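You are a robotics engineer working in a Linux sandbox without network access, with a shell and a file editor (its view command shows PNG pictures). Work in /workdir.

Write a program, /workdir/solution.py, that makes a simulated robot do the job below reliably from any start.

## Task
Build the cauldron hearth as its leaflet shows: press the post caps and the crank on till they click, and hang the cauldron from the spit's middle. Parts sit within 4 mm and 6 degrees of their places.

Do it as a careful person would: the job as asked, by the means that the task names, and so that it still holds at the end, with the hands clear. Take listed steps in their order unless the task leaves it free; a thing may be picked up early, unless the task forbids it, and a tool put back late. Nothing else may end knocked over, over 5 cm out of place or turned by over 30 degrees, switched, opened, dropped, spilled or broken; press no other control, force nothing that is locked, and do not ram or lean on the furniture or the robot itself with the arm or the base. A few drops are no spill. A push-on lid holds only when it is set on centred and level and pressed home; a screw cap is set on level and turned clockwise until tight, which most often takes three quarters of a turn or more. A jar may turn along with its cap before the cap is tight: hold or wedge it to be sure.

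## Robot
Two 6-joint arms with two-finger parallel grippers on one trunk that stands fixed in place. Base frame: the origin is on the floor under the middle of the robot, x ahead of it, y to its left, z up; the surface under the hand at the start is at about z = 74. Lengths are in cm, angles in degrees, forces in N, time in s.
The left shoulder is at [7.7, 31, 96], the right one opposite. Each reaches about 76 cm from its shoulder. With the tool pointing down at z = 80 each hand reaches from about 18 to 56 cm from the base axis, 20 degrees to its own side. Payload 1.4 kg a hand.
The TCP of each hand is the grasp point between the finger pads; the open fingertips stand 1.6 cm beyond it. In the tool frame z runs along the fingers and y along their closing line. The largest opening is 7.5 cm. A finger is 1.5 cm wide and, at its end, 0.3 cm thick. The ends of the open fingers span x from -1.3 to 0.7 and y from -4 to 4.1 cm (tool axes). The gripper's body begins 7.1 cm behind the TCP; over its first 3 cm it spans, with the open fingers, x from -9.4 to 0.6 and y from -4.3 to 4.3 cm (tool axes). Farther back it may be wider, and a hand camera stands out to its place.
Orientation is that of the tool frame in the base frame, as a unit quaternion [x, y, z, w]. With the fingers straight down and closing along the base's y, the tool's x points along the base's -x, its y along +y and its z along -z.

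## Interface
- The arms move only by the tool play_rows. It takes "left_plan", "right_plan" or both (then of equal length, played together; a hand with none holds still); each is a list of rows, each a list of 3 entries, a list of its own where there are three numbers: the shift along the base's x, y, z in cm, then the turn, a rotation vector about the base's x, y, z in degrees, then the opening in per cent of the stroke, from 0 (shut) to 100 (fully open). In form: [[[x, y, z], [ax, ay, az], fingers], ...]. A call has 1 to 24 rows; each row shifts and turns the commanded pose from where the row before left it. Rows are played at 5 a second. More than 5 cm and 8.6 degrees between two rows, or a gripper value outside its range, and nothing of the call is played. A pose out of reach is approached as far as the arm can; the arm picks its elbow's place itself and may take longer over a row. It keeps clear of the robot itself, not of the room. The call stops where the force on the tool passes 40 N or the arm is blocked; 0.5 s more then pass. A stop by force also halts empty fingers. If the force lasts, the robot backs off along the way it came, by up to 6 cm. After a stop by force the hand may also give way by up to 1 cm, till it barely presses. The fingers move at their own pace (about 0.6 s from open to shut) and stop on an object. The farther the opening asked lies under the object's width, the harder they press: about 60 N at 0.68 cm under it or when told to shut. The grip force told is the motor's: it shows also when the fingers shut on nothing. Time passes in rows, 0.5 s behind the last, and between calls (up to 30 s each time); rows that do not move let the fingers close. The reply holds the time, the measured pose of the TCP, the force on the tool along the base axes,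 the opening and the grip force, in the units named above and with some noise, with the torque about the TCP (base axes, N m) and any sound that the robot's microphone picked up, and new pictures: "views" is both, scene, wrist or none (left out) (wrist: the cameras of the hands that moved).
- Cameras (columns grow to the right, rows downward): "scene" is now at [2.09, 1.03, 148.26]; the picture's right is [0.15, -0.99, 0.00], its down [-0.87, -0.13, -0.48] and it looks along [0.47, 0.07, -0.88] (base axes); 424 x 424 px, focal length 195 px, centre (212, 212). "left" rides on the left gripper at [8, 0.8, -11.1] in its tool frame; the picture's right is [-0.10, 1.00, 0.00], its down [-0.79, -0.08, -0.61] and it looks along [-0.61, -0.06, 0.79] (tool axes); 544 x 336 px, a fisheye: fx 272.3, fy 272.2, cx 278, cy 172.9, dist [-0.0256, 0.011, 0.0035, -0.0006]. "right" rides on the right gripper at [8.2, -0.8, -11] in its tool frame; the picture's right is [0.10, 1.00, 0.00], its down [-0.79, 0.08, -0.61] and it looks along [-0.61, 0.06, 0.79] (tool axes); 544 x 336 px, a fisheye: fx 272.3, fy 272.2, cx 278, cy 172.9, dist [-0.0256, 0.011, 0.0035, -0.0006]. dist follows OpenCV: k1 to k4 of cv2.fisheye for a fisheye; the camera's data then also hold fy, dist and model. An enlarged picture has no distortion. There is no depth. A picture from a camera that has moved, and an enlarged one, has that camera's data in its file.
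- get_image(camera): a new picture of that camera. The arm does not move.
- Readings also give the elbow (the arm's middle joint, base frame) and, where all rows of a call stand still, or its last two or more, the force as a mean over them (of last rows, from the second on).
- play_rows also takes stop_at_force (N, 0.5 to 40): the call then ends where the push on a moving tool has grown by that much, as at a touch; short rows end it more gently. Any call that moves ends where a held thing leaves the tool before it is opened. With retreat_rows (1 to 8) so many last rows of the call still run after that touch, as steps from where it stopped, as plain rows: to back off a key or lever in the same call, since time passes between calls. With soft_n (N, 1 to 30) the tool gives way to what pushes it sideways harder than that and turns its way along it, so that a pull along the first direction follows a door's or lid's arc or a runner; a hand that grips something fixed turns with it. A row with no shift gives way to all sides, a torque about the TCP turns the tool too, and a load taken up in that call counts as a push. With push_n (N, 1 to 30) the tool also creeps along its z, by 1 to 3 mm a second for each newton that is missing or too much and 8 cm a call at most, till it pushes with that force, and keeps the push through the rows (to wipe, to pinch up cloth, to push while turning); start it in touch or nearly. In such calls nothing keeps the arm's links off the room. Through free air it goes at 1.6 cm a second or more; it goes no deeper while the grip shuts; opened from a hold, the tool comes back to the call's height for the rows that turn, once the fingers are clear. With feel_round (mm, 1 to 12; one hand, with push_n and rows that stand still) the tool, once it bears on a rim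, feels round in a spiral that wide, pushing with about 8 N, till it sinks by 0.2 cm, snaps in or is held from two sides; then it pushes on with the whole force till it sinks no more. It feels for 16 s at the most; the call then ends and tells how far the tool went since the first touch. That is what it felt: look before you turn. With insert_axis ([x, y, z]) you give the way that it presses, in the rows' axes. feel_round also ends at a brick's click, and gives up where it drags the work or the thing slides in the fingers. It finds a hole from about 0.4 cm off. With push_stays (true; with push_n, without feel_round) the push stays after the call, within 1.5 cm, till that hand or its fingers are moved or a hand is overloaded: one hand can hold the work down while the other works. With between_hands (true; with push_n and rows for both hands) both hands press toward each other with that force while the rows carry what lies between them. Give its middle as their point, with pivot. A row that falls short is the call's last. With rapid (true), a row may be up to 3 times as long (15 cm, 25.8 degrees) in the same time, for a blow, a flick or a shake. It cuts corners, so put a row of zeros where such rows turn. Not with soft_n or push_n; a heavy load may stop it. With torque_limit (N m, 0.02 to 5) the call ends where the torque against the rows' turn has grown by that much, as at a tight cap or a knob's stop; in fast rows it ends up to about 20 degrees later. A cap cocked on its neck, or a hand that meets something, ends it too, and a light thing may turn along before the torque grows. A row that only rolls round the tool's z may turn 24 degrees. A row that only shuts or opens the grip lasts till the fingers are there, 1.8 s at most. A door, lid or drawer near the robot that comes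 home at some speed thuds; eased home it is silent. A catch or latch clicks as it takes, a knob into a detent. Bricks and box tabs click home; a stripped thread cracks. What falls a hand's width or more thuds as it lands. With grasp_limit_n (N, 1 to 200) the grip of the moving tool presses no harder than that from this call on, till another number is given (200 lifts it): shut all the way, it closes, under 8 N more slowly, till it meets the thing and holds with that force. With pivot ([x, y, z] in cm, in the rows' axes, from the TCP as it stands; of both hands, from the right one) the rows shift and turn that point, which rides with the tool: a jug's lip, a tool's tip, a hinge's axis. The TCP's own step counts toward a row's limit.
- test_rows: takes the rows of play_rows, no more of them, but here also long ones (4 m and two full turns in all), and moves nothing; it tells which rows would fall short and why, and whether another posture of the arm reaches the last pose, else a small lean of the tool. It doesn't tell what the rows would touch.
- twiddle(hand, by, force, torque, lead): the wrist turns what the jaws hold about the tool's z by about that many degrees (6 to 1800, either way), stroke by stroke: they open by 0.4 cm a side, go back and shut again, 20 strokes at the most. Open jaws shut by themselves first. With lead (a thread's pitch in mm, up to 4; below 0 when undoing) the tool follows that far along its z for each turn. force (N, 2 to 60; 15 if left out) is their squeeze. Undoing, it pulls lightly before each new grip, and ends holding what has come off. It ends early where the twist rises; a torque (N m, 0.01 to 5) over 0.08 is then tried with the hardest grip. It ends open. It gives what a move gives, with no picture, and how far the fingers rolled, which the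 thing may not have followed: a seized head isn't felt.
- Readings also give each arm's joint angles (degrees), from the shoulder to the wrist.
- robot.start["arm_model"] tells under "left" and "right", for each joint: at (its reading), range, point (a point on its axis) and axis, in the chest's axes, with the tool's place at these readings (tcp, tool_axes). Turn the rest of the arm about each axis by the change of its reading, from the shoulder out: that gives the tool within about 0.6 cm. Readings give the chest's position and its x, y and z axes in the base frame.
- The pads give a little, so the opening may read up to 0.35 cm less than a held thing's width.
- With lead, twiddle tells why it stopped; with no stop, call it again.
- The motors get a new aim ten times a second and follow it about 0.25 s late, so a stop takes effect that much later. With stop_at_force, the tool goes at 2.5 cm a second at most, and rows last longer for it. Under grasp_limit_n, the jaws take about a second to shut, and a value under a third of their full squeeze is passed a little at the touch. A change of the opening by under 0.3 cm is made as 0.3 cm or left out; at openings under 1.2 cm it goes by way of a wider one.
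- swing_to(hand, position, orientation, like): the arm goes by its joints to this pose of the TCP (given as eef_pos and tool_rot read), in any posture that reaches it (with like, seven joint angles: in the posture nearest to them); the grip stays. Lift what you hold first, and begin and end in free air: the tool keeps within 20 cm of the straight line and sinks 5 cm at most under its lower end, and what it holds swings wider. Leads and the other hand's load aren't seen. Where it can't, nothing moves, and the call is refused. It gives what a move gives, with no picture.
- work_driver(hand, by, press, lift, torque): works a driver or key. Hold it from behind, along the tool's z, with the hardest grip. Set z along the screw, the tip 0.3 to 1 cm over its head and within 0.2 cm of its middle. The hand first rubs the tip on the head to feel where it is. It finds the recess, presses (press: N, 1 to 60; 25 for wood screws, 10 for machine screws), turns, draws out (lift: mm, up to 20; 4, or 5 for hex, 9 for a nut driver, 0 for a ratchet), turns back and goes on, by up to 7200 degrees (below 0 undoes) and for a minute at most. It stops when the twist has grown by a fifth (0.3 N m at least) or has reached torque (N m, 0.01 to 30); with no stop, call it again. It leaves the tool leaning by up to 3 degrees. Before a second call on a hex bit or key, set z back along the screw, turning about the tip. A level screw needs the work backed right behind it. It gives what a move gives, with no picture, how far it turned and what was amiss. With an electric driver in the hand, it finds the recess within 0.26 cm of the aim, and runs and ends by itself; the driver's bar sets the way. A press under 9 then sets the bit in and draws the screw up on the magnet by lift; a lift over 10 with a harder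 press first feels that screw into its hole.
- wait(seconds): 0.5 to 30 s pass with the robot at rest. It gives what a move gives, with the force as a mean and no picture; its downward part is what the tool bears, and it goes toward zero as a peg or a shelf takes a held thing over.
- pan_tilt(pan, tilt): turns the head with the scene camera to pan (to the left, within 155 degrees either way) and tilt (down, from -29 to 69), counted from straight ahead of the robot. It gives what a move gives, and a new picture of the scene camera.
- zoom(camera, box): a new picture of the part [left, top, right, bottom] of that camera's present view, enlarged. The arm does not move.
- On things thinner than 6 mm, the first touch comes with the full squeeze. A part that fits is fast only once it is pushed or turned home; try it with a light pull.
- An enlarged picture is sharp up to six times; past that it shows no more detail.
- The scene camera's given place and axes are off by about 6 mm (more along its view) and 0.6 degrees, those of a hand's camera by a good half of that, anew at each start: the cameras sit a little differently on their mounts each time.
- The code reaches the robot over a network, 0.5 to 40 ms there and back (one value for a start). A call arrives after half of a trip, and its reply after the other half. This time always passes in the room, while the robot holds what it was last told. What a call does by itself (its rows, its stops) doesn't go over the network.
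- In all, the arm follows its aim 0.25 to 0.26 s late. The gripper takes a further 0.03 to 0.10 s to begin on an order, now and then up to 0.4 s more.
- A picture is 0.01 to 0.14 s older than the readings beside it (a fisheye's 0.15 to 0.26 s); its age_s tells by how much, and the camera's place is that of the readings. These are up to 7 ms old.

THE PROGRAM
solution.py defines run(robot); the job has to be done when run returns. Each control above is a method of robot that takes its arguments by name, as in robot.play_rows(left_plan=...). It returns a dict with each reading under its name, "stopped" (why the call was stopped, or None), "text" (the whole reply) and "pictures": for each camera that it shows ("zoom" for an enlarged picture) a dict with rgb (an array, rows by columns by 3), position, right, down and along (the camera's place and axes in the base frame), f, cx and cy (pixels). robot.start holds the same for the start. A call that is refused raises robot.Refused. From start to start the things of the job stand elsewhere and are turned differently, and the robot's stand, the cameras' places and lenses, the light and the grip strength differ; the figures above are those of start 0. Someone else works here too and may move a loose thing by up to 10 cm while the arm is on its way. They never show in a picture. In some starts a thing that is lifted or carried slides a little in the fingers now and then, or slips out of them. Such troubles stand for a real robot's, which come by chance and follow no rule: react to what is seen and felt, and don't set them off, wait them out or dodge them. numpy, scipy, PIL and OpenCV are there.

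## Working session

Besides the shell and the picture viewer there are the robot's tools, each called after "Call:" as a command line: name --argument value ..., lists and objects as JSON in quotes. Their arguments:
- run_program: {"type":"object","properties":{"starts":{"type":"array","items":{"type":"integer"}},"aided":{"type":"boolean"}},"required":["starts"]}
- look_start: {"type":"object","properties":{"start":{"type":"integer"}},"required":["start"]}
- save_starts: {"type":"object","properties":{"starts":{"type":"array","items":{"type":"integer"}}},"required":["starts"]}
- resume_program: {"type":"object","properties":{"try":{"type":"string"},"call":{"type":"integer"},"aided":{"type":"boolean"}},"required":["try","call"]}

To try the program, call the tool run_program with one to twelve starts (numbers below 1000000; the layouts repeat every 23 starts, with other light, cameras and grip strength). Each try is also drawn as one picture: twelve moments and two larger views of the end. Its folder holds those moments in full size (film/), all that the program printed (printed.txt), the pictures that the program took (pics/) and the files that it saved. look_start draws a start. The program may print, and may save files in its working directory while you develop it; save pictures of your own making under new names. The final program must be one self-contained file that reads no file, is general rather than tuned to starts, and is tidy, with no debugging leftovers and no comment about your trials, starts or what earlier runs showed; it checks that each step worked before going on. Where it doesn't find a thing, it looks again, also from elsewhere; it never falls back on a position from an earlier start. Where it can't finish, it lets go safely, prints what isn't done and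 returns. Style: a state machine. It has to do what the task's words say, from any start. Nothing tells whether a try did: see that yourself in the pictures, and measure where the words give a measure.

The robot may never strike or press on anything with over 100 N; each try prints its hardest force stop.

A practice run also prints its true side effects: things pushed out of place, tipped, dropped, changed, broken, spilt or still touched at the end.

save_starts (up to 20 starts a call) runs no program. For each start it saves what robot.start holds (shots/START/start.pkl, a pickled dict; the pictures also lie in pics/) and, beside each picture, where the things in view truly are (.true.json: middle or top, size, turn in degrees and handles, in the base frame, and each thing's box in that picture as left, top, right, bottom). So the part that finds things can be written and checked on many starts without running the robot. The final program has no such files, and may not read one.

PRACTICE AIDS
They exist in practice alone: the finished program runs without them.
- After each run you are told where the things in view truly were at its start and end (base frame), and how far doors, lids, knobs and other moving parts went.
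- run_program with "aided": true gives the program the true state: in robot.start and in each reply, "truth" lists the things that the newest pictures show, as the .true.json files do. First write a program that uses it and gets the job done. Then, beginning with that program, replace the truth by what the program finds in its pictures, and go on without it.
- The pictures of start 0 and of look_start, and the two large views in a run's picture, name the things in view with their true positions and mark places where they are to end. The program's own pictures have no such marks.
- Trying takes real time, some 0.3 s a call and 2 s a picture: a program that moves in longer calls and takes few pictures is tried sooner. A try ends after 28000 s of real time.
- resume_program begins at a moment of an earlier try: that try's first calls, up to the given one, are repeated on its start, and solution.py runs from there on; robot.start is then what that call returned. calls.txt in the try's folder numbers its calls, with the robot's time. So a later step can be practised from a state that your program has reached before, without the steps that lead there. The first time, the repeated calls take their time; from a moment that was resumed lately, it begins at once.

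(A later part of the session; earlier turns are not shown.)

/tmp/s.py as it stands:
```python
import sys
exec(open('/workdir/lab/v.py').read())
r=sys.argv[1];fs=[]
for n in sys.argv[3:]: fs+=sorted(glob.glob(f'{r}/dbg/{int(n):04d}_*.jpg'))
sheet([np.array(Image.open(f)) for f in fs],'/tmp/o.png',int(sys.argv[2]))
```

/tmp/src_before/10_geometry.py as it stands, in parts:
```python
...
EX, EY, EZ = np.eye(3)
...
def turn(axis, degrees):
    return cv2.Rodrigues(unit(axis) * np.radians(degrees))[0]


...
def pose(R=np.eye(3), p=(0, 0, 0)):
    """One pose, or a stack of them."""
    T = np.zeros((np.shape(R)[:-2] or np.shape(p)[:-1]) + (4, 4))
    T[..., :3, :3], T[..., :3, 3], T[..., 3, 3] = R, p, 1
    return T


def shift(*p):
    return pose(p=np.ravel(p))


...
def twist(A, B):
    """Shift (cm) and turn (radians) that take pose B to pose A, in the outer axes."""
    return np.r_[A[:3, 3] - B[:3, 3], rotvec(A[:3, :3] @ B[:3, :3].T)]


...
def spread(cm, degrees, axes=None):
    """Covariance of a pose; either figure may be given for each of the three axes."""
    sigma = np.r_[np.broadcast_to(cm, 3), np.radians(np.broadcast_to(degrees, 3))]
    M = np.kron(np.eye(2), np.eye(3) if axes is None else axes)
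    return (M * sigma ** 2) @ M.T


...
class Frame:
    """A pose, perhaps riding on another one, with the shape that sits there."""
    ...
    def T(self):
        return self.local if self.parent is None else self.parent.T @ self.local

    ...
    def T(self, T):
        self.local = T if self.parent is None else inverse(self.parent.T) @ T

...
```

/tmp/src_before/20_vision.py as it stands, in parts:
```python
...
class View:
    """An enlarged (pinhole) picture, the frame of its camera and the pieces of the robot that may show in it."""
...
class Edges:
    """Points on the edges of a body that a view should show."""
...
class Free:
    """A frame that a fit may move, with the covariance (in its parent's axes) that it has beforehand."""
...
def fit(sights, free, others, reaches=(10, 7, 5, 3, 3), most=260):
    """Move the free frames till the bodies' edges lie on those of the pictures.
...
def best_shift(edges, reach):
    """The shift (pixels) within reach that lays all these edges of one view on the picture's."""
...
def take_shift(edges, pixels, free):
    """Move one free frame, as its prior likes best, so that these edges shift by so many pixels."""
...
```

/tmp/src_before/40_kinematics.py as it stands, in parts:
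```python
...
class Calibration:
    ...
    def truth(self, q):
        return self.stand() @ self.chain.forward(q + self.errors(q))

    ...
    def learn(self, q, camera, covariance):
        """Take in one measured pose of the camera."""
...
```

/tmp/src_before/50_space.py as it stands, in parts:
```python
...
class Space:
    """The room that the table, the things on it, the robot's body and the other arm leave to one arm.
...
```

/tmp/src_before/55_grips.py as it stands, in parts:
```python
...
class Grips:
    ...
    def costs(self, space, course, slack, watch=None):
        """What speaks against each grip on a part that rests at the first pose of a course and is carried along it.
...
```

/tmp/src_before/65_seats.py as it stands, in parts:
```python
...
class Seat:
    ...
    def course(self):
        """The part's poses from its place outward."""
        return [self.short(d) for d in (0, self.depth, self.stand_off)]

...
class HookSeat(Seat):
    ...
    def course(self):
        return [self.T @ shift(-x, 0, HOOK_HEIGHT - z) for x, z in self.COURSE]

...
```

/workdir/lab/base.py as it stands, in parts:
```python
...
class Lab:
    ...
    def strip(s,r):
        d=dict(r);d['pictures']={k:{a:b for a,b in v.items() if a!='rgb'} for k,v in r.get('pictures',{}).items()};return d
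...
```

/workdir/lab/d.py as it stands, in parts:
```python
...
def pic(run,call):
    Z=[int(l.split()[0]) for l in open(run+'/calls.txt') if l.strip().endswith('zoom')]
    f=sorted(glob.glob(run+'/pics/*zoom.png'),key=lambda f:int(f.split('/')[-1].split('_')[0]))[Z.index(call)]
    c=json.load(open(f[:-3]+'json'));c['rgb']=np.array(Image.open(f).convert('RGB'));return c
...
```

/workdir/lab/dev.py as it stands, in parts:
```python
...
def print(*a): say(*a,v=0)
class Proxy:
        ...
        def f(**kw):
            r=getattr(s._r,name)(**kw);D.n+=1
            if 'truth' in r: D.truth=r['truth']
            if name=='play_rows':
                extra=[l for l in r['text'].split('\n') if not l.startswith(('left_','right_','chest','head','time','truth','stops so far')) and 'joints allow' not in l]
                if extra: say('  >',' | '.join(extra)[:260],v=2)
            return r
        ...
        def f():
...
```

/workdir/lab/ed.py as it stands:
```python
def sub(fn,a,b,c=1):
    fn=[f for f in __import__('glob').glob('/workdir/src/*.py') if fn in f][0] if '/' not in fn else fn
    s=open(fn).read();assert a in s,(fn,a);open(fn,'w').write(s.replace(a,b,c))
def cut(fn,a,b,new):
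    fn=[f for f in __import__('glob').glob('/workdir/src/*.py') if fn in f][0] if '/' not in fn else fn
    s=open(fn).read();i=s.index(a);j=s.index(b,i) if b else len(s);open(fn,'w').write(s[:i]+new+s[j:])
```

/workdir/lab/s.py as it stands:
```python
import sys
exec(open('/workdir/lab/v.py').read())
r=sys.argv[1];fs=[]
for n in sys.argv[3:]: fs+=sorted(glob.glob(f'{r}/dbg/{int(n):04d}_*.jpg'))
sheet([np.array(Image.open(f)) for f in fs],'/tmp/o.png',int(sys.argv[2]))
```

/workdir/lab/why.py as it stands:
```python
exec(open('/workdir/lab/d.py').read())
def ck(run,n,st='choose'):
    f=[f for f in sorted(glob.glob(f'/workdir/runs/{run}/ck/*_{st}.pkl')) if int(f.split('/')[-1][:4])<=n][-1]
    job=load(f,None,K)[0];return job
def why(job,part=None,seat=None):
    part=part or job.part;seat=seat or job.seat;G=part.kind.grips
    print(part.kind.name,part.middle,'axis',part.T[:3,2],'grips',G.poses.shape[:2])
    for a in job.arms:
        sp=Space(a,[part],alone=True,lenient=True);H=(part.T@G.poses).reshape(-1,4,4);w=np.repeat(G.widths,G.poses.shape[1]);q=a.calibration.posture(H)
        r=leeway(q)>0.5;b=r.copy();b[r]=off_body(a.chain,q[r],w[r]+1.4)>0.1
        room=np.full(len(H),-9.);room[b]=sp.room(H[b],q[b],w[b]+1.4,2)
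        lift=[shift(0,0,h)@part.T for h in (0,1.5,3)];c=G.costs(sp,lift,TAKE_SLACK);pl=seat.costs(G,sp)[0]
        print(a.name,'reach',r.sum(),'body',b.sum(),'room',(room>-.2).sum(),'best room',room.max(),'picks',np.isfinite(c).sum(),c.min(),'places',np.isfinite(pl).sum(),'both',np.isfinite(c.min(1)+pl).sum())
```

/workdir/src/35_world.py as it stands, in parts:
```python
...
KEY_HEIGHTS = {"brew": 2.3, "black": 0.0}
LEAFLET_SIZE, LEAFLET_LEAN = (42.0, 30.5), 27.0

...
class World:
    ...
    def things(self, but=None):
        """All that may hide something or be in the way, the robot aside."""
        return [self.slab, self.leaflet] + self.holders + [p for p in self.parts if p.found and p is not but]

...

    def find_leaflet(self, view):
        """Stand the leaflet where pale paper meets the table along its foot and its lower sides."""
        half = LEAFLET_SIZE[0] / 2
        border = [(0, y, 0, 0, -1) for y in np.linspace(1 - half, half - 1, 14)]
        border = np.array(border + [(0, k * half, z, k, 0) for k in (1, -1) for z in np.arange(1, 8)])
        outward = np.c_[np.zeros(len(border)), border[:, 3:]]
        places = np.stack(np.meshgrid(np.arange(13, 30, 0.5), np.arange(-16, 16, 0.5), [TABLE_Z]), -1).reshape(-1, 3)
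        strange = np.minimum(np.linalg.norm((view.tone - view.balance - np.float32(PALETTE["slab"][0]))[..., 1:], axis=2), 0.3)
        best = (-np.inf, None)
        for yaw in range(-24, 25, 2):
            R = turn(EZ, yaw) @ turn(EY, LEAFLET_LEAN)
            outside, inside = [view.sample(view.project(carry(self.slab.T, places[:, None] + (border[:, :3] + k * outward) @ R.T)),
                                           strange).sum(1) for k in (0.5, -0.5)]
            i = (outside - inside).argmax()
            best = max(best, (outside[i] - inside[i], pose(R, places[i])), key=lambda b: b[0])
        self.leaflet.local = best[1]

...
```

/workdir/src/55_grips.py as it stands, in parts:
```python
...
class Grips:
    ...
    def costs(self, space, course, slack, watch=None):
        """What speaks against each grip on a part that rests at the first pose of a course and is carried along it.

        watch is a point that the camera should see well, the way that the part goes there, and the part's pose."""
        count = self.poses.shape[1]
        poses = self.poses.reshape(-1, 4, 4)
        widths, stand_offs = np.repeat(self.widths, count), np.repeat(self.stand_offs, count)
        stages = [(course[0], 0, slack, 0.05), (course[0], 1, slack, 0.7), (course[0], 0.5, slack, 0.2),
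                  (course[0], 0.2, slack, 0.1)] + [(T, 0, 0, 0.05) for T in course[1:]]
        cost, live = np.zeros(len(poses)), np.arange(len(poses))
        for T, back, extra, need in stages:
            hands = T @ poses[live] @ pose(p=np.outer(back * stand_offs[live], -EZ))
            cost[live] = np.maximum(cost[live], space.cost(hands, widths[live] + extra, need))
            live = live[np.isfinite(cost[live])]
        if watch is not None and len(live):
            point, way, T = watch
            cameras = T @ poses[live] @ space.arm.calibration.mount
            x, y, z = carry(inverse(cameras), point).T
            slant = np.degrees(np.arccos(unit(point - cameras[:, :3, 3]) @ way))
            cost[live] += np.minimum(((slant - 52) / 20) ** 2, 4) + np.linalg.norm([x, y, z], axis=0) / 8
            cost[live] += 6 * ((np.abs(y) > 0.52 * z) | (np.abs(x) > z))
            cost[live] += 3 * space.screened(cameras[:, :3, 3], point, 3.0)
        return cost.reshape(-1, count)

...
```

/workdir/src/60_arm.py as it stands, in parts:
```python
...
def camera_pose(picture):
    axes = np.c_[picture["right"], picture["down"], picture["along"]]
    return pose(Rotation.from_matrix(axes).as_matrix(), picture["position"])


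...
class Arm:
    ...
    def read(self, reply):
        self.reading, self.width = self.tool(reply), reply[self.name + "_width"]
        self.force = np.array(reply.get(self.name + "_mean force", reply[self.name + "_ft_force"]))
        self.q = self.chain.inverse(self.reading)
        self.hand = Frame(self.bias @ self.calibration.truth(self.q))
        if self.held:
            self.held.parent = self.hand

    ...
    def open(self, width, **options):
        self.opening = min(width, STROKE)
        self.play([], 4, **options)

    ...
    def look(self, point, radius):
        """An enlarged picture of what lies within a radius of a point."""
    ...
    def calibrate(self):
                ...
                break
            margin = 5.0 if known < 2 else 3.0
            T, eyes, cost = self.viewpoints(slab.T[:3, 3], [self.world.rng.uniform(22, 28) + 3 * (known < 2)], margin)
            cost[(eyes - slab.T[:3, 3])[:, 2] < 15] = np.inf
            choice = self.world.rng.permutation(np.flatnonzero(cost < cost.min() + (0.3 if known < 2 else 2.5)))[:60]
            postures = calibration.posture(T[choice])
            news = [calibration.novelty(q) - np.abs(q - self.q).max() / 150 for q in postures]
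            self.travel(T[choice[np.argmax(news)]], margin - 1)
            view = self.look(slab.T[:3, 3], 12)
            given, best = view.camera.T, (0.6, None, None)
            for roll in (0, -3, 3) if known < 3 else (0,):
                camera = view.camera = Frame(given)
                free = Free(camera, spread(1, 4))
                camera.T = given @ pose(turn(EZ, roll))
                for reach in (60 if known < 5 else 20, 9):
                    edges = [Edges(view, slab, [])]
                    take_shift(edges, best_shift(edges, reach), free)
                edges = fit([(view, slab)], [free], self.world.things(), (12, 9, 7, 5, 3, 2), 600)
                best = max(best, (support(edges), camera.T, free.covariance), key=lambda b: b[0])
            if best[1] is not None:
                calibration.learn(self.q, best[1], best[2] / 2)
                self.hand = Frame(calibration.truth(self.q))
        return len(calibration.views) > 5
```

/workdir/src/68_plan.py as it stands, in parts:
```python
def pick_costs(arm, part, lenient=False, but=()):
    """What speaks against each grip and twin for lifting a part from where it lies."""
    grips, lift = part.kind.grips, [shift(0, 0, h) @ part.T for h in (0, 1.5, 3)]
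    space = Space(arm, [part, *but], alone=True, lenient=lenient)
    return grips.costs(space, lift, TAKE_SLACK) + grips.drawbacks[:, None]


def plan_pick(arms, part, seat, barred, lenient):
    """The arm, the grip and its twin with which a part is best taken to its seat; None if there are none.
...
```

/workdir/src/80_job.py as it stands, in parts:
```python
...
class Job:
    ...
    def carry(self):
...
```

```bash
cd /workdir && python3 - <<'E'
exec(open('/workdir/lab/ed.py').read())
sub('55_','[(T, 0, 0, 0.05) for T in course[1:]]','[(T, 0, 0, 0.05) for T in course]')
E
cat > /tmp/t5.py <<'E'
exec(open('/workdir/lab/why.py').read())
for run,n in(('033_start55',589),('033_start51',545),('033_start70',960),('033_start72',520)):
    job=ck(run,n);part=[p for p in job.world.parts if p.kind.name=='little gear'][0];seat=job.seats[13]
    a,k,t=plan_pick(job.arms,part,seat,[],False);G=part.kind.grips;H=part.T@G.poses[k,t]
    print(run,a.name,'tip',carry(H,(0,0,1.6))-part.middle,'z',H[:3,2],'y',H[:3,1],pick_costs(a,part)[k,t],G.drawbacks[k],seat.costs(G,Space(a,[part],alone=True))[0][k])
E
python3 /tmp/t5.py; grep -h "plan little gear" runs/03[123]_*/full.txt | cut -d' ' -f5- | sort | uniq -c | sort -rn | head -20;  awk '$1>=150 && $1<=400' runs/033_start77/full.txt | grep -v "^[0-9]* at " | cut -c1-150 | head -90
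```

```text
0 033_start55 right tip [0. -0.18 -0.27] z [-0.01 0.64 -0.77] y [1. 0.01 -0. ] 5.89 2.50 6.83
0 033_start51 right tip [-0. -0.18 -0.27] z [0.01 0.64 -0.77] y [1. -0.01 -0. ] 5.76 2.50 6.64
0 033_start70 right tip [0.02 -0.34 -0.34] z [0.05 0.17 -0.98] y [1. 0. 0.05] 5.01 2.50 8.86
0 033_start72 right tip [-0. -0.28 -0.33] z [0. 0.34 -0.94] y [-1. 0. -0.] 4.92 2.50 3.04
      7 right w 3.44 pad [-0.3 0. 0.6] z [-0. 0.6 -0.8] off 3.00
      4 right w 3.44 pad [-0.3 0. 0.6] z [0. 0.6 -0.8] off 3.00
      3 right w 3.43 pad [0.2 0. 0.7] z [0.1 0.8 -0.6] off 3.00
      3 right w 3.43 pad [-0.3 0. 0.6] z [0. 0.6 -0.8] off 3.00
      2 right w 3.43 pad [-0.3 0. 0.6] z [-0. 0.6 -0.8] off 3.00
      2 right w 3.43 pad [-0.3 0. 0.5] z [0.3 0.3 -0.9] off 3.00
      1 right w 3.44 pad [0.2 0. 0.7] z [0. 0.8 -0.6] off 3.00
      1 right w 3.44 pad [0.2 0. 0.7] z [-0.2 0.7 -0.6] off 3.00
      1 right w 3.44 pad [0.2 0. 0.7] z [-0. 0.8 -0.6] off 3.00
      1 right w 3.44 pad [-0.3 0. 0.5] z [0. 0.2 -1.] off 4.50
      1 right w 3.44 pad [-0.1 0. 0.7] z [0.1 0.9 -0.3] off 3.00
      1 right w 3.43 pad [0.3 0. 0.6] z [0.2 0.6 -0.8] off 3.00
      1 right w 3.43 pad [0.3 0. 0.6] z [0.1 0.6 -0.8] off 3.00
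      1 right w 3.43 pad [0.3 0. 0.6] z [-0.1 0.6 -0.8] off 3.00
      1 right w 3.43 pad [0.2 0. 0.7] z [0. 0.8 -0.6] off 3.00
      1 right w 3.43 pad [0.2 0. 0.7] z [-0.1 0.8 -0.7] off 3.00
      1 right w 3.43 pad [-0.3 0. 0.6] z [0.2 0.5 -0.8] off 3.00
      1 right w 3.43 pad [-0.3 0. 0.6] z [0.1 0.5 -0.9] off 3.00
      1 right w 3.43 pad [-0.3 0. 0.6] z [-0.1 0.5 -0.9] off 3.00
      1 right w 3.43 pad [-0.3 0. 0.5] z [0.1 0.2 -1.] off 4.50
154 - pick 13s
155 see log [0.93 0.96] h 0.09 p 0.11 0.5 e [0.07 0.04 -0.05] tilt 90.4/90 ray 0.6%
156 - carry 2s
158 see log [0.86 0.97] h 0.10 p 0.16 0.7 e [0.06 0.05 0.01] tilt 90.0/90 ray 0.2%
160 see log [0.87 0.98] h 0.04 p 0.06 0.2 e [0.09 0.05 0.02] tilt 90.1/90 ray 0.4%
164 see log [0.87 0.99] h 0.04 p 0.02 0.2 e [0.05 0.02 -0.06] tilt 90.1/90 ray 0.5%
168 - insert 9s
171 see log [0.87 0.94] h 0.03 p 0.03 1.0 e [0.06 0.03 -0.03] tilt 89.7/91 ray 0.4%
175 - push 5s
178 - release 1s
179 see log [0.86 0.98] h 0.13 p 0.11 0.2 e [-0.09 0.08 0.11] tilt 90.1/90 ray -0.8%
179 miss [0.11 0.13 0.29]
179 placed log miss [0.11 0.13 0.29] true off [-0. -0.1 0.] 237s
179 - choose 0s
179 plan log left w 5.40 pad [0. 0.4 -0.] z [-0. -0. -1.] off 3.00
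182 see log [0.99 0.93] h 0.18 p 0.08 2.2 e [-0.06 -0.05 0.01] tilt 90.0/90 ray -0.2%
184 see log [0.97 0.88] h 0.10 p 0.11 0.4 e [-0.07 0.01 0.1] tilt 90.1/90 ray -0.8%
189 - pick 10s
190 see log [0.96 0.96] h 0.09 p 0.17 0.4 e [-0.03 0.08 0.12] tilt 90.6/90 ray -0.8%
191 - carry 2s
193 see log [0.89 0.99 0.98] h 0.11 p 0.14 0.7 e [0.09 0.04 -0.08] tilt 90.3/90 ray 0.8%
195 see log [0.87 0.98 0.97] h 0.16 p 0.02 0.1 e [0.03 0.07 -0.05] tilt 90.0/90 ray 0.4%
198 see log [0.85 0.88 0.97] h 0.05 p 0.01 0.4 e [0.09 0.1 -0.06] tilt 90.1/90 ray 0.7%
200 - insert 8s
204 see log [0.91 0.93 0.99] h 0.07 p 0.01 0.7 e [0.07 0.02 -0.03] tilt 90.2/90 ray 0.5%
209 - push 10s
212 - release 2s
213 see log [0.89 0.95 0.99] h 0.06 p 0.07 0.4 e [-0.11 0.02 0.07] tilt 89.5/90 ray -0.8%
213 miss [0.07 0.03 0.77]
213 placed log miss [0.07 0.03 0.77] true off [0.1 -0. 0.] 269s
213 - choose 0s
213 plan log right w 5.40 pad [0.3 -0.2 0.] z [-0. -0. -1.] off 3.00
217 see log [0.94 0.4] h 0.05 p 0.80 1.7 e [-0.64 0.48 -0.01] tilt 89.9/90 ray -1.5%
217 setback: the log isn't where it was
217 - recover 0s
221 inspect log True [0.75 0.94] [28.7 -10.3 75.6] e [-0.06 2.98 0.05] tilt 90.1/90 ray 10.3%
221 - choose 7s
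221 plan log right w 5.40 pad [-0.3 -0.2 0.] z [0. -0. -1.] off 3.00
224 see log [0.98 0.86] h 0.05 p 0.15 0.6 e [-0.12 3.04 0.17] tilt 90.5/90 ray -2.0%
226 see log [0.95 0.87] h 0.04 p 0.02 0.2 e [-0.13 3.02 0.17] tilt 90.6/90 ray -2.2%
232 - pick 17s
233 see log [0.72 0.88] h 0.06 p 0.12 0.7 e [-0.05 3.08 0.13] tilt 90.2/90 ray -2.0%
234 - carry 3s
236 see log [0.62 0.92 0.62 0.35] h 0.12 p 0.05 1.4 e [-0.07 3.05 0.1] tilt 89.3/90 ray 0.8%
238 see log [0.56 0.91 0.46 0.47] h 0.15 p 0.02 0.7 e [-0.08 3.03 0.01] tilt 89.9/90 ray 1.4%
243 see log [0.59 0.92 0. 0.44] h 0.09 p 0.02 0.6 e [0. 3.07 0.02] tilt 89.9/90 ray 1.8%
248 - insert 12s
250 see log [0.6 0.82 0. 0.41] h 0.05 p 0.02 0.8 e [0.64 0.11 1.19] tilt 90.0/90 ray -1.9%
253 - push 5s
256 - release 2s
257 see log [0.57 0.32 0.15 0.5] h 0.14 p 0.11 1.0 e [0.3 -0.3 0.93] tilt 90.4/90 ray -2.9%
259 see log [0.66 0.58 0.32 0.56] h 0.12 p 0.13 0.5 e [0.63 -0.36 1.02] tilt 93.0/90 ray -6.8%
261 see log [0.7 0.63 0.38 0.42] h 0.09 p 0.11 0.7 e [0.58 -0.46 0.69] tilt 96.2/90 ray -4.8%
261 setback: the log doesn't sit right
261 - recover 0s
261 - choose 0s
261 plan log left w 5.40 pad [-0.3 -0.2 0.] z [-0.2 0.1 -1.] off 3.00
265 see log [0.82 0.19] h 0.15 p 0.42 0.9 e [0.8 -0.67 0.98] tilt 95.4/90 ray -4.4%
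265 setback: the log isn't where it was
265 - recover 0s
269 inspect log True [0.62 0.85] [38.2 -0.7 78.6] e [0.07 0.04 -0.05] tilt 111.8/112 ray 0.0%
269 - choose 11s
269 plan log left w 1.40 pad [0.3 0. 0.1] z [0.2 0.2 -1.] off 3.00
272 see log [0.93 0.84] h 0.14 p 0.10 1.0 e [0.01 0.05 0.02] tilt 110.8/112 ray -0.2%
274 see log [0.93 0.86] h 0.14 p 0.01 0.2 e [0.01 0.05 0.02] tilt 110.8/112 ray -0.2%
281 - pick 15s
282 see log [0.92 0.97] h 0.04 p 0.36 1.2 e [-0.03 0.07 0.11] tilt 111.7/112 ray -0.9%
283 - carry 3s
285 see log [0.9 0.98 0.84 0.81] h 0.21 p 0.01 0.1 e [0.02 0.06 0.08] tilt 90.4/91 ray -0.6%
287 see log [0.92 0.97 0.95 0.97] h 0.06 p 0.01 0.1 e [-0.05 0.07 0.02] tilt 90.0/90 ray -0.5%
290 see log [0.92 0.96 0.93 0.98] h 0.03 p 0.01 0.1 e [0. 0.03 0.07] tilt 90.0/90 ray -0.4%
293 - insert 9s
295 see log [0.93 0.95 0.93 0.87] h 0.22 p 0.01 0.2 e [-0. 0.01 0.04] tilt 89.8/90 ray -0.2%
300 - push 8s
303 - release 3s
304 see log [0.9 0.89 0.92 0.93] h 0.05 p 0.11 0.5 e [0.07 0.05 0.07] tilt 89.2/90 ray -0.3%
307 see log [0.87 0.89 0.99 0.9] h 0.16 p 0.14 1.3 e [0.04 -0.02 0.1] tilt 91.2/90 ray -0.4%
310 see log [0.87 0.61 0.95 0.96] h 0.17 p 0.16 0.9 e [0.15 0.08 0.13] tilt 89.5/90 ray -1.2%
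310 setback: the log doesn't sit right
310 - recover 0s
310 - choose 0s
310 plan log left w 5.40 pad [0. 0. 0.] z [0.5 -0. -0.8] off 3.00
314 see log [0.87 0.77] h 0.09 p 0.03 0.7 e [0.14 0.06 0.12] tilt 89.9/90 ray 0.4%
316 see log [0.89 0.78] h 0.21 p 0.16 0.4 e [-0.01 0.03 0.06] tilt 89.9/90 ray -0.2%
321 - pick 26s
322 see log [0.64 0.96] h 0.19 p 0.06 0.4 e [0.06 -0. -0. ] tilt 89.9/90 ray 0.4%
323 - carry 2s
325 see log [0.6 0.95 0.66 0.96] h 0.12 p 0.16 1.4 e [0.16 0. -0.11] tilt 89.4/90 ray 1.3%
327 see log [0.86 0.94 0.81 0.98] h 0.14 p 0.11 0.7 e [0.31 0.01 -0.23] tilt 89.7/90 ray 2.7%
331 see log [0.88 0.94 0.81 0.59] h 0.03 p 0.02 0.4 e [0.29 0.03 -0.22] tilt 89.8/90 ray 2.5%
```

```bash
cd /workdir && grep " cal " runs/033_start77/full.txt | cut -c1-150; grep "inspect" runs/033_start77/full.txt | head -12 | cut -c1-150; sed -n '/^class Calibration/,$p' src/40_kinematics.py
```

```text
11 cal [43. 5. 134. 0. 85. -47.] [0.18 -0.51 -0.3] [3.36 -0.02 -1.69]
13 cal [63. 18. 105. 35. 116. -62.] [0.18 0.27 -0.16] [0.18 0.28 -0.11]
16 cal [28. 53. 51. 74. 74. 91.] [-0.28 -0.27 0.35] [0.11 0.13 0.2]
18 cal [55. 32. 88. 43. 119. 90.] [0.02 -0.02 -0.19] [0.38 -0.15 0.13]
20 cal [24. 47. 63. 61. 57. -15.] [-0.13 -0.06 0.13] [-0.12 -0.3 0.05]
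22 cal [29. 50. 57. 71. 59. -88.] [0.01 0.11 0.06] [0.03 -0.13 0.19]
24 cal [58. 61. 38. 78. 110. -42.] [0.09 -0. -0.16] [0.07 0.36 0.22]
26 cal [62. 61. 33. 84. 119. 4.] [-0.07 0.11 -0.19] [-0.09 -0.14 0.09]
28 cal [20. 38. 82. 48. 58. 50.] [-0.06 -0.05 0.05] [-0.03 -0.08 -0.08]
30 cal [29. 13. 123. 12. 76. 100.] [0.11 0.16 -0.01] [0.03 0.05 0.22]
33 cal [29. -2. 128. 23. 78. -43.] [-1.37 2.1 -0.01] [-0.74 -0.26 -3.52]
35 cal [10. 25. 95. 51. 55. -14.] [-0.56 0.07 -0.17] [0.49 -0.39 -0.22]
37 cal [47. 39. 75. 65. 117. 84.] [-0.14 -0.04 -0.12] [-0.3 0.54 -0.24]
39 cal [24. -2. 136. 13. 82. 107.] [-0.31 0.02 -0.13] [0.02 -0.15 0.21]
42 cal [57. 43. 78. 60. 120. -30.] [0.13 0.05 -0.12] [0. 0.05 -0.28]
44 cal [ 43. 2. 139. 7. 97. -106.] [0.1 0.15 0.01] [-0.02 0.25 0.28]
46 cal [17. 41. 74. 66. 55. -70.] [0.09 0.22 0.09] [-0.19 0.05 0.22]
48 cal [ 19. 43. 70. 73. 58. -105.] [0.11 0. -0.03] [0.02 -0.03 -0.08]
50 cal [ 44. 8. 139. 2. 97. -106.] [0.1 -0.01 -0.03] [-0.05 0.1 -0.01]
52 cal [ 43. -1. 139. 9. 97. -106.] [-0.01 0.09 -0.01] [0.07 0.05 0.26]
56 inspect toadstool True [0.52 0.9] [28.4 -26.9 77.4] e [0.11 2.85 -0.01] tilt 0.8/0 ray -1.1%
60 inspect pumpkin True [0.57 0.91] [20.4 -19.9 76.] e [-0.12 2.92 0.08] tilt 123.2/122 ray 8.0%
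65 inspect cap True [0.73 0.87] [32.5 12.1 76.] e [-0.21 0.14 0.03] tilt 1.6/0 ray 3.2%
70 inspect cauldron True [0.58 0.84] [49.7 14.5 79.9] e [0.15 0.28 -0.04] tilt 0.4/0 ray -3.6%
74 inspect flame True [0.76 0.93] [24.7 20.3 76.8] e [-0.16 0.35 0.04] tilt 0.5/0 ray 3.9%
78 inspect ring True [0.85 0.86] [38. 28.3 75.6] e [-0. 0.39 0.01] tilt 0.6/0 ray 0.5%
82 inspect cap True [0.73 0.9] [35.1 35.6 75.2] e [-0.04 0.43 0.07] tilt 1.9/0 ray 6.7%
82 - inspect 53s
221 inspect log True [0.75 0.94] [28.7 -10.3 75.6] e [-0.06 2.98 0.05] tilt 90.1/90 ray 10.3%
269 inspect log True [0.62 0.85] [38.2 -0.7 78.6] e [0.07 0.04 -0.05] tilt 111.8/112 ray 0.0%
383 inspect log True [0.66 0.63] [37.4 2.4 77.7] e [0.02 0.05 -0.14] tilt 90.8/90 ray 0.4%
407 inspect log True [0.74 0.74] [37.6 0.3 77.8] e [-0.05 0.06 0.04] tilt 90.1/90 ray -0.3%
class Calibration:
    """What lies between an arm's readings and the truth, learnt from its camera's views of the slab.

    The unknowns: joint offsets (6), sag under the hand's weight (6), the foot's place and tilt (6)
    and the camera's seat on the hand (6)."""

    PLAY = np.radians([0.13, 0.08, 0.08, 0.14, 0.14, 0.14])

    def __init__(self, chain, mount):
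        self.chain, self.seat = chain, mount
        self.x, self.views = np.zeros(24), []
        self.prior = block_diag(np.diag(np.radians([1.5, 1.5, 1.5, 3, 3, 4]) ** 2),
                                np.diag(np.radians([0.01, 0.2, 0.2, 0.4, 0.4, 0.3]) ** 2),
                                spread(0.8, (0.15, 0.15, 0.01)), spread(0.3, 0.4))
        self.covariance = self.prior.copy()

    @property
    def mount(self):
        return nudge(self.seat, self.x[18:])

    def loads(self, q):
        points, axes, T = self.chain.links(q)
        lever = np.cross(carry(T, [(-3, 0, -8)]) - points, -EZ)
        return (lever * axes).sum(-1) / (10, 30, 30, 10, 10, 10)

    def errors(self, q):
        return np.degrees(self.x[:6] + self.x[6:12] * self.loads(q))

    def stand(self):
        foot = shift(self.chain.foot)
        return nudge(foot, self.x[12:18]) @ inverse(foot)

    def truth(self, q):
        return self.stand() @ self.chain.forward(q + self.errors(q))

    def posture(self, T):
        """The readings at which the hand truly has this pose."""
        q = self.chain.inverse(inverse(self.stand()) @ T)
        return q - self.errors(q - np.degrees(self.x[:6]))

    def jacobian(self, q, point):
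        """How a frame at this point of the hand moves with each unknown, and the play's covariance."""
        points, axes, T = self.chain.links(q + self.errors(q))
        joints = np.c_[np.cross(axes, point - points), axes].T
        foot = np.eye(6)
        foot[:3, 3:] = np.cross(np.eye(3), point - self.chain.foot).T
        play = (joints * self.PLAY ** 2) @ joints.T + spread(0.03, 0.04)
        return np.c_[joints, joints * self.loads(q), foot, np.kron(np.eye(2), T[:3, :3])], play

    def doubt(self, q):
        """Covariance of the hand's true pose in this posture."""
        J, play = self.jacobian(q, self.truth(q)[:3, 3])
        return J[:, :18] @ self.covariance[:18, :18] @ J[:, :18].T + play

    def novelty(self, q):
        """How much a view from this posture would teach."""
        J, play = self.jacobian(q, self.truth(q)[:3, 3])
        return np.linalg.slogdet(np.eye(6) + np.linalg.solve(play, J @ self.covariance @ J.T))[1]

    def learn(self, q, camera, covariance):
        """Take in one measured pose of the camera."""
        self.views.append((q, camera, covariance))
        for _ in range(3 if len(self.views) < 4 else 1):
            H = np.linalg.inv(self.prior)
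            b = -H @ self.x
            for posture, seen, noise in self.views:
                J, play = self.jacobian(posture, seen[:3, 3])
                miss = twist(seen, self.truth(posture) @ self.mount)
                W = np.linalg.inv(noise + play)
                if len(self.views) > 4:
                    W = W / (1 + miss @ W @ miss / 25)
                H, b = H + J.T @ W @ J, b + J.T @ W @ miss
            self.covariance = np.linalg.inv(H)
            self.x = self.x + self.covariance @ b
```

```bash
cd /workdir && python3 - <<'E'
exec(open('/workdir/lab/ed.py').read())
cut('60_','''            view = self.look(slab.T[:3, 3], 12)
''','''        return len(calibration.views) > 5''','''            backing, camera, covariance = self.world.find_camera(self.look(slab.T[:3, 3], 12), known < 4)
            if backing > 0.6:
                calibration.learn(self.q, camera, covariance / 2)
                self.hand = Frame(calibration.truth(self.q))
''')
sub('35_','''    def find_leaflet(self, view):''','''    def find_camera(self, view, far_off):
        """The support, pose and covariance of the camera that has this view of the slab.

        The joints look alike a brick farther on, so a camera that may be far off is tried there too."""

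        def settle(T, reaches):
            view.camera = Frame(T)
            free = Free(view.camera, spread(1, 4))
            for reach in reaches:
                edges = [Edges(view, self.slab, [])]
                take_shift(edges, best_shift(edges, reach), free)
            edges = fit([(view, self.slab)], [free], self.things(), (12, 9, 7, 5, 3, 2), 600)
            return support(edges), view.camera.T, free.covariance

        given = view.camera.T
        fits = [settle(given, (20, 9))]
        if far_off:
            fits += [settle(given @ pose(turn(EZ, roll)), (60, 9)) for roll in (0, -3, 3)]
            best = max(fits, key=lambda f: f[0])[1]
            fits += [settle(shift(k * self.slab.T[:3, :2] @ step) @ best, ()) for step in BRICK_STEPS for k in (1, -1)]
        return max(fits, key=lambda f: f[0])

    def find_leaflet(self, view):''')
sub('35_','''LEAFLET_SIZE, LEAFLET_LEAN''','''BRICK_STEPS = ((0, 3), (2.2, 1.5), (2.2, -1.5), (4.4, 0))
LEAFLET_SIZE, LEAFLET_LEAN''')
E
cat > /tmp/t6.py <<'E'
exec(open('/workdir/lab/why.py').read())
import sys,time
_s=support;L=[]
def support(e,*a): r=_s(e,*a);L.append(r);return r
for run in sys.argv[1:]:
  job=ck(run,9999,'inspect');w=job.world;R='/workdir/runs/'+run
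  calls=[int(l.split()[0]) for l in open(R+'/full.txt') if ' cal ' in l]
  for n in calls[:3]+calls[10:13]:
    c=pic(R,n);v=View('x',c,Frame(camera_pose(c)));g=v.camera.T;L.clear();t=time.time();r=w.find_camera(v,True)
    print(run,n,np.array(L),twist(r[1],g)[:3],'%.1fs'%(time.time()-t))
E
python3 /tmp/t6.py 033_start77 033_start72 033_start55
```

```text
0 033_start77 11 [0.94 0.94 0.22 0.94 0.63 0.65 0.36 0.43 0.4 0.41 0.41 0.43] [0.1 -0.32 -0.42] 1.0s
0 033_start77 13 [0.93 0.93 0.15 0.93 0.66 0.71 0.41 0.44 0.44 0.42 0.45 0.48] [0.34 -0.58 -0.4] 0.9s
0 033_start77 16 [0.91 0.91 0.91 0.91 0.72 0.66 0.4 0.41 0.4 0.44 0.41 0.41] [-0.34 -0.65 -0.83] 0.9s
0 033_start77 33 [0.21 0.2 0.16 0.64 0.66 0.95 0.45 0.42 0.45 0.39 0.35 0.38] [-1.42 -0.91 -0.01] 0.8s
0 033_start77 35 [0.18 0.35 0.18 0.96 0.62 0.63 0.38 0.46 0.37 0.45 0.44 0.48] [-1.29 -0.42 -0.03] 0.9s
0 033_start77 37 [0.94 0.94 0.94 0.94 0.65 0.73 0.39 0.52 0.43 0.46 0.44 0.5] [-0.69 -0.34 -0.77] 0.9s
0 033_start72 11 [0.93 0.93 0.93 0.93 0.62 0.66 0.37 0.5 0.39 0.47 0.41 0.51] [0.98 0.34 -0.6] 0.9s
0 033_start72 13 [0.91 0.91 0.91 0.91 0.66 0.73 0.47 0.45 0.48 0.44 0.46 0.42] [1.28 0.19 -0.49] 0.9s
0 033_start72 16 [0.91 0.91 0.91 0.91 0.74 0.65 0.4 0.4 0.4 0.42 0.41 0.41] [0.09 -0.33 -0.97] 0.9s
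0 033_start72 34 [0.92 0.92 0.31 0.92 0.65 0.61 0.4 0.38 0.39 0.41 0.49 0.46] [-0.18 -0.16 0.38] 0.9s
0 033_start72 36 [0.94 0.94 0.94 0.94 0.7 0.65 0.47 0.43 0.47 0.43 0.44 0.46] [-0.42 0. 0.17] 0.9s
0 033_start72 39 [0.9 0.9 0.74 0.9 0.7 0.64 0.41 0.41 0.39 0.43 0.4 0.43] [-0.12 -0.59 0.42] 0.8s
0 033_start55 15 [0.29 0.18 0.33 0.21 0.34 0.3 0.2 0.32 0.22 0.27 0.31 0.39] [-5. 0.95 -0.06] 0.9s
0 033_start55 17 [0.53 0.91 0.91 0.32 0.65 0.74 0.38 0.44 0.42 0.39 0.39 0.41] [-0.96 1.16 -0.04] 0.9s
0 033_start55 20 [0.66 0.66 0.9 0.66 0.73 0.66 0.4 0.41 0.39 0.41 0.37 0.42] [-0.2 1.18 -0.67] 0.9s
0 033_start55 38 [0.28 0.26 0.21 0.93 0.7 0.65 0.43 0.42 0.42 0.4 0.42 0.45] [-0.32 0.95 -0.19] 0.9s
0 033_start55 40 [0.19 0.94 0.27 0.94 0.71 0.66 0.42 0.4 0.39 0.43 0.43 0.47] [-0.24 1.1 -0.68] 0.9s
0 033_start55 43 [0.9 0.9 0.9 0.9 0.67 0.67 0.42 0.39 0.44 0.38 0.5 0.42] [0.78 0.46 0.28] 0.9s
```

```bash
cd /workdir && grep " cal " runs/033_start55/full.txt | head -4 | cut -c1-150; python3 - <<'E'
exec(open('/workdir/lab/ed.py').read())
sub('35_','for roll in (0, -3, 3)]','for roll in range(-8, 9, 2)]')
sub('60_','if backing > 0.6:','if backing > 0.75:')
E
cat > /tmp/t6.py <<'E'
exec(open('/workdir/lab/why.py').read())
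import sys,time
_s=support;L=[]
def support(e,*a): r=_s(e,*a);L.append(r);return r
for R in sorted(glob.glob('/workdir/runs/03[123]_*')):
  run=R.split('/')[-1]
  job=ck(run,9999,'inspect');w=job.world
  Z=[int(l.split()[0]) for l in open(R+'/calls.txt') if l.strip().endswith('zoom')]
  last=int(sorted(glob.glob(R+'/ck/*_inspect.pkl'))[0].split('/')[-1][:4]);out=[];seen={}
  for n in Z[6:]:
    if n>last: break
    c=pic(R,n);s=c['position'][1]
    v=View('x',c,Frame(camera_pose(c)));g=v.camera.T;L.clear();r=w.find_camera(v,True)
    out.append('%d:%d'%(100*r[0],sum(l>r[0]-.03 for l in L)))
  print(run,' '.join(out))
E
python3 /tmp/t6.py
```

```text
15 cal [21. 12. 119. 20. 74. -50.] [-1.3 0.85 0.04] [1.51 0.33 1.46]
17 cal [43. 29. 94. 44. 106. -81.] [-0.15 0.39 -0.34] [0.08 0.17 0.3]
20 cal [23. 49. 56. 75. 89. 102.] [-0.09 -0.04 -0.11] [0.39 0.13 -0.08]
22 cal [17. 13. 127. 7. 79. 103.] [-0.07 0.13 -0.02] [-0.13 0.03 -0.13]
Still running in the background as job /tmp/bash_jobs.1000/78c36758a777 (pid 9114).
```

```bash
cd /workdir && awk '$1>=490 && $1<=960' runs/033_start70/full.txt | grep -v "^[0-9]* at " | cut -c1-130 | head -120; cat /tmp/bash_jobs.1000/78c36758a777/stdout | tail -22
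```

```text
490 - push 4s
493 - release 2s
494 see spit [0.88 0.86 0.91 0.94] h 0.16 p 0.15 0.1 e [0.02 0.04 -0.02] tilt 90.2/90 ray 0.3%
494 miss [-0.03 0.11 0.37]
494 placed spit miss [-0.03 0.11 0.37] true off [-0. -0.2 0.] 601s
494 - choose 0s
494 plan cap left w 2.00 pad [0. 0. 1.] z [0.1 0.2 -1.] off 3.00
498 see cap [0. 0.88] h 0.03 p 0.12 3.7 e [-0.09 0.22 -0.02] tilt 28.1/25 ray -0.1%
500 see cap [0. 0.88] h 0.08 p 0.06 0.6 e [-0.1 0.27 0.02] tilt 27.7/25 ray -0.5%
505 - pick 14s
506 see cap [0. 0.9] h 0.02 p 0.10 1.0 e [-0.1 0.21 0.03] tilt 27.1/25 ray -0.6%
506 setback: the cap can't be put on as it is held
508 - recover 1s
509 see cap [0. 0.9] h 0.01 p 0.01 0.4 e [-0.1 0.19 0.04] tilt 27.2/25 ray -0.7%
511 see cap [0. 0.91] h 0.00 p 0.03 0.4 e [-0.31 0.25 0.12] tilt 0.3/4 ray -1.5%
516 - set_down 18s
520 inspect cap True [0.65 0.86] [34.9 14.8 76.1] e [-0.1 0.1 0.06] tilt 1.0/0 ray -0.5%
520 - choose 5s
520 plan cap left w 2.80 pad [-0. 0.2 1.3] z [0. -0.6 -0.8] off 3.00
523 see cap [0. 0.88] h 0.03 p 0.10 0.6 e [-0.09 0.2 0.01] tilt 0.5/0 ray -1.1%
525 see cap [0. 0.87] h 0.08 p 0.09 0.3 e [-0.16 0.13 -0.01] tilt 0.7/0 ray -0.7%
530 - pick 7s
531 see cap [0.94 0.9] h 0.07 p 0.06 0.9 e [0. 0.12 0.11] tilt 0.3/0 ray -1.0%
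532 - carry 3s
534 see cap [0.93 0.91 0.97] h 0.17 p 0.02 0.2 e [0.1 -0.06 -0.02] tilt 0.5/1 ray 0.4%
536 see cap [0. 0.88 0.97] h 0.03 p 0.00 0.2 e [0.08 -0.04 0.04] tilt 0.6/1 ray 0.1%
538 see cap [0.91 0.88 0.97] h 0.04 p 0.01 0.1 e [0.09 -0.08 0.02] tilt 0.3/0 ray 0.4%
542 - insert 7s
544 see cap [0.97 0.88 0.98] h 0.05 p 0.01 0.1 e [0.09 -0.07 -0.05] tilt 0.3/0 ray 0.5%
545 - push 4s
552 > heard: snap
558 - press 14s
561 - release 2s
562 see cap [0.94 0.89 0.97] h 0.14 p 0.05 0.4 e [0.06 0.08 -0.01] tilt 0.2/0 ray -0.4%
562 miss [-0.02 0.02 0.24]
562 placed cap miss [-0.02 0.02 0.24] true off [-0. -0.1 -0.] 679s
562 - choose 0s
562 plan cap left w 2.00 pad [0.1 0. 0.4] z [0.2 -0.3 -0.9] off 3.00
566 see cap [0. 0.99] h 0.04 p 0.05 5.3 e [-0.3 -0.08 -0.88] tilt 156.4/24 ray 3.1%
568 see cap [0. 0.93] h 0.09 p 0.11 1.4 e [-0.24 -0.15 -0.94] tilt 157.1/24 ray 3.3%
573 - pick 12s
574 see cap [0. 0.85] h 0.02 p 0.10 3.0 e [-0.13 -0.12 -0.89] tilt 160.3/22 ray 3.6%
574 - carry 2s
576 see cap [0. 0.9] h 0.00 p 0.02 0.4 e [0.69 -0.8 -0.24] tilt 100.3/78 ray 4.2%
580 see cap [0. 0.44] h 0.09 p 0.33 0.9 e [0.55 -0.64 -0.2] tilt 100.9/78 ray 3.2%
580 setback: the cap isn't where it was
582 - recover 1s
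583 see cap [0. 0.88] h 0.00 p 0.02 0.4 e [0.63 -0.84 -0.25] tilt 99.7/78 ray 4.1%
583 - carry 2s
586 see cap [0. 0.82] h 0.00 p 0.01 0.4 e [0.15 -1.07 -0.57] tilt 117.2/63 ray 4.7%
590 see cap [0. 0.59] h 0.01 p 0.10 1.4 e [0.16 -0.79 -0.41] tilt 117.3/62 ray 3.8%
592 see cap [0.98 0.57] h 0.13 p 0.04 0.4 e [0.15 -0.75 -0.43] tilt 117.5/62 ray 3.6%
602 - hand_over 21s
603 see cap [0.88 0.69] h 0.03 p 0.10 0.4 e [0.16 -0.71 -0.51] tilt 117.2/62 ray 0.2%
605 - carry 5s
607 see cap [0.84 0.71 0.96] h 0.13 p 0.06 1.8 e [0.12 0.14 0.93] tilt 2.1/179 ray 0.2%
609 see cap [0. 0.65 0.96] h 0.05 p 0.01 0.2 e [0.07 0.04 0.9] tilt 0.6/179 ray -0.2%
612 see cap [0. 0.65 0.96] h 0.05 p 0.01 0.1 e [0.08 0.04 0.87] tilt 0.4/179 ray -0.2%
625 see cap [0. 0.66 0.97] h 0.09 p 0.00 0.1 e [0.05 0.08 0.88] tilt 1.6/177 ray 0.3%
627 see cap [0. 0.64 0.97] h 0.04 p 0.00 0.1 e [0.03 0.11 0.86] tilt 0.4/179 ray 0.3%
629 see cap [0. 0.65 0.98] h 0.07 p 0.00 0.1 e [0.08 0.13 0.85] tilt 0.4/179 ray 0.4%
642 see cap [0. 0.64 0.98] h 0.06 p 0.00 0.1 e [0.05 0.1 0.91] tilt 2.2/177 ray 0.4%
644 see cap [0. 0.65 0.99] h 0.12 p 0.01 0.1 e [0.03 0. 0.89] tilt 0.3/179 ray -0.5%
650 see cap [0. 0.65 0.99] h 0.02 p 0.00 0.0 e [0.02 -0. 0.85] tilt 0.2/179 ray -0.5%
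662 see cap [0. 0.64 0.99] h 0.19 p 0.01 0.1 e [0.04 0.03 0.9] tilt 3.2/176 ray -0.1%
664 see cap [0. 0.64 0.93] h 0.08 p 0.00 0.1 e [0.04 -0.04 0.86] tilt 0.4/179 ray -0.8%
666 see cap [0. 0.65 0.97] h 0.08 p 0.00 0.1 e [0.03 -0.03 0.88] tilt 0.6/179 ray -0.8%
677 see cap [0. 0.64 0.99] h 0.15 p 0.01 0.1 e [0.04 -0.02 0.9] tilt 2.7/176 ray -0.5%
679 see cap [0. 0.65 0.97] h 0.03 p 0.00 0.1 e [0.11 0.12 0.82] tilt 0.7/179 ray 0.3%
682 see cap [0. 0.65 0.98] h 0.05 p 0.00 0.0 e [0.09 -0.02 0.84] tilt 0.4/179 ray -0.6%
694 see cap [0. 0.65 0.99] h 0.15 p 0.00 0.1 e [0.02 0.05 0.9] tilt 2.6/176 ray 0.0%
696 see cap [0. 0.65 0.98] h 0.11 p 0.00 0.1 e [0.05 0.03 0.92] tilt 0.3/179 ray -0.3%
699 see cap [0. 0.65 0.91] h 0.04 p 0.00 0.1 e [0.02 0.03 0.85] tilt 0.2/179 ray -0.3%
713 see cap [0. 0.65 0.94] h 0.19 p 0.00 0.1 e [0.05 -0.01 0.84] tilt 2.8/176 ray -0.3%
713 setback: the cap doesn't go in
715 - recover 1s
716 see cap [0. 0.65] h 0.03 p 0.00 0.0 e [0.06 0.02 0.86] tilt 2.9/176 ray -0.1%
717 - carry 1s
719 see cap [0.94 0.71 0.99] h 0.11 p 0.00 0.2 e [0.05 0.12 0.88] tilt 0.5/179 ray 0.3%
721 see cap [0. 0.64 0.97] h 0.06 p 0.00 0.1 e [0.1 0.09 0.9] tilt 0.2/179 ray 0.1%
725 see cap [0. 0.64 0.97] h 0.07 p 0.00 0.1 e [0.09 -0.03 0.85] tilt 0.3/179 ray -0.7%
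738 see cap [0. 0.65 0.96] h 0.02 p 0.00 0.1 e [0.08 -0.06 0.87] tilt 2.2/176 ray -0.7%
740 see cap [0. 0.64 0.98] h 0.07 p 0.01 0.1 e [0.1 -0.06 0.84] tilt 0.2/179 ray -0.9%
742 see cap [0. 0.65 0.94] h 0.05 p 0.00 0.1 e [-0.01 0.08 0.9] tilt 0.6/179 ray 0.0%
754 see cap [0. 0.65 0.99] h 0.08 p 0.00 0.1 e [0.01 0.08 0.89] tilt 3.1/176 ray 0.4%
756 see cap [0. 0.65 0.98] h 0.05 p 0.00 0.1 e [0.07 0.08 0.93] tilt 0.3/179 ray 0.1%
758 see cap [0. 0.65 0.98] h 0.06 p 0.00 0.0 e [0.09 0.12 0.9] tilt 0.2/179 ray 0.3%
769 see cap [0. 0.65 0.99] h 0.15 p 0.00 0.1 e [0.07 0.06 0.86] tilt 2.7/176 ray 0.1%
771 see cap [0. 0.65 0.99] h 0.06 p 0.00 0.1 e [0.09 0.06 0.93] tilt 0.4/179 ray -0.1%
775 see cap [0. 0.65 0.95] h 0.08 p 0.00 0.1 e [0.14 -0.05 0.9] tilt 0.3/179 ray -0.9%
787 see cap [0. 0.65 0.99] h 0.07 p 0.01 0.1 e [0.1 -0.09 0.85] tilt 2.5/176 ray -0.9%
789 see cap [0. 0.65 0.96] h 0.11 p 0.00 0.1 e [0.12 0.06 0.91] tilt 0.4/179 ray -0.1%
795 see cap [0. 0.64 0.97] h 0.06 p 0.00 0.0 e [0.05 -0.07 0.92] tilt 0.4/179 ray -1.0%
810 see cap [0. 0.64 1. ] h 0.04 p 0.00 0.1 e [0.08 0.01 0.92] tilt 2.4/176 ray -0.3%
812 see cap [0. 0.65 0.99] h 0.12 p 0.00 0.1 e [0.1 -0.02 0.83] tilt 0.8/179 ray -0.7%
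815 see cap [0. 0.65 0.97] h 0.04 p 0.00 0.1 e [0.09 0.04 0.84] tilt 0.6/179 ray -0.3%
827 see cap [0. 0.64 0.98] h 0.08 p 0.01 0.1 e [0.03 -0.02 0.88] tilt 2.6/176 ray -0.4%
827 setback: the cap doesn't go in
829 - recover 1s
830 see cap [0. 0.65] h 0.03 p 0.00 0.0 e [0.05 -0.01 0.88] tilt 2.6/176 ray -0.4%
832 see cap [0.98 0.65] h 0.17 p 0.01 0.2 e [-0.02 0.05 0.89] tilt 0.7/178 ray -0.1%
837 - set_down 20s
841 inspect cap True [0.55 0.87] [33.3 -11.4 75.9] e [-0.11 0.03 0.05] tilt 90.0/90 ray -0.6%
841 - choose 5s
841 plan cap right w 2.80 pad [-0. 0.3 1.2] z [-0. -0.5 -0.9] off 3.00
844 see cap [0. 0.87] h 0.08 p 0.17 1.8 e [-0.09 -0.14 -0.01] tilt 91.8/90 ray 0.2%
846 see cap [0. 0.81] h 0.04 p 0.02 0.2 e [-0.07 -0.15 -0.01] tilt 91.7/90 ray 0.1%
851 - pick 7s
852 see cap [0. 0.92] h 0.02 p 0.04 1.8 e [-0.06 -0.1 0.03] tilt 89.7/90 ray -0.2%
853 - carry 5s
855 see cap [0. 0.9 0.94] h 0.15 p 0.06 0.7 e [0.03 0.16 -0.07] tilt 0.4/1 ray 1.1%
857 see cap [0. 0.86 0.98] h 0.12 p 0.00 0.2 e [0.06 0.1 -0.05] tilt 0.2/1 ray 0.6%
861 see cap [0. 0.85 0.98] h 0.13 p 0.00 0.1 e [0.05 0.1 -0.01] tilt 0.5/1 ray 0.6%
875 see cap [0. 0.87 0.98] h 0.04 p 0.01 0.1 e [0.07 0.09 -0.05] tilt 1.2/0 ray 0.5%
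877 see cap [0. 0.87 0.99] h 0.09 p 0.01 0.2 e [0.04 0.01 -0.01] tilt 0.1/1 ray 0.0%
879 see cap [0. 0.85 0.97] h 0.06 p 0.01 0.1 e [0.09 -0.11 -0.01] tilt 0.3/1 ray -0.8%
890 see cap [0. 0.86 0.98] h 0.10 p 0.01 0.2 e [0.09 0.09 -0.03] tilt 1.4/1 ray 0.6%
892 see cap [0. 0.86 0.99] h 0.07 p 0.01 0.1 e [0.06 -0.08 -0.01] tilt 0.2/1 ray -0.6%
894 see cap [0. 0.85 0.98] h 0.11 p 0.01 0.1 e [0.06 0.04 0.01] tilt 0.3/1 ray 0.3%
898 - insert 40s
15 cal [21. 12. 119. 20. 74. -50.] [-1.3 0.85 0.04] [1.51 0.33 1.46]
17 cal [43. 29. 94. 44. 106. -81.] [-0.15 0.39 -0.34] [0.08 0.17 0.3]
20 cal [23. 49. 56. 75. 89. 102.] [-0.09 -0.04 -0.11] [0.39 0.13 -0.08]
22 cal [17. 13. 127. 7. 79. 103.] [-0.07 0.13 -0.02] [-0.13 0.03 -0.13]
```

```bash
cd /workdir && grep "inspect cap" runs/033_start70/full.txt | cut -c1-140; python3 lab/s.py runs/033_start70 4 $(grep "inspect cap" runs/033_start70/full.txt | head -2 | cut -d' ' -f1) 566 574 609 576;  cat /tmp/bash_jobs.1000/78c36758a777/stdout | tail -22
```

```text
66 inspect cap True [0.72 0.75] [28.8 19.8 75.7] e [-0.08 0.2 0.06] tilt 27.4/25 ray 6.1%
74 inspect cap True [0.67 0.79] [37.3 30.3 74.9] e [-0.38 -0.07 -0.8] tilt 152.5/25 ray -80.0%
520 inspect cap True [0.65 0.86] [34.9 14.8 76.1] e [-0.1 0.1 0.06] tilt 1.0/0 ray -0.5%
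841 inspect cap True [0.55 0.87] [33.3 -11.4 75.9] e [-0.11 0.03 0.05] tilt 90.0/90 ray -0.6%
15 cal [21. 12. 119. 20. 74. -50.] [-1.3 0.85 0.04] [1.51 0.33 1.46]
17 cal [43. 29. 94. 44. 106. -81.] [-0.15 0.39 -0.34] [0.08 0.17 0.3]
20 cal [23. 49. 56. 75. 89. 102.] [-0.09 -0.04 -0.11] [0.39 0.13 -0.08]
22 cal [17. 13. 127. 7. 79. 103.] [-0.07 0.13 -0.02] [-0.13 0.03 -0.13]
```

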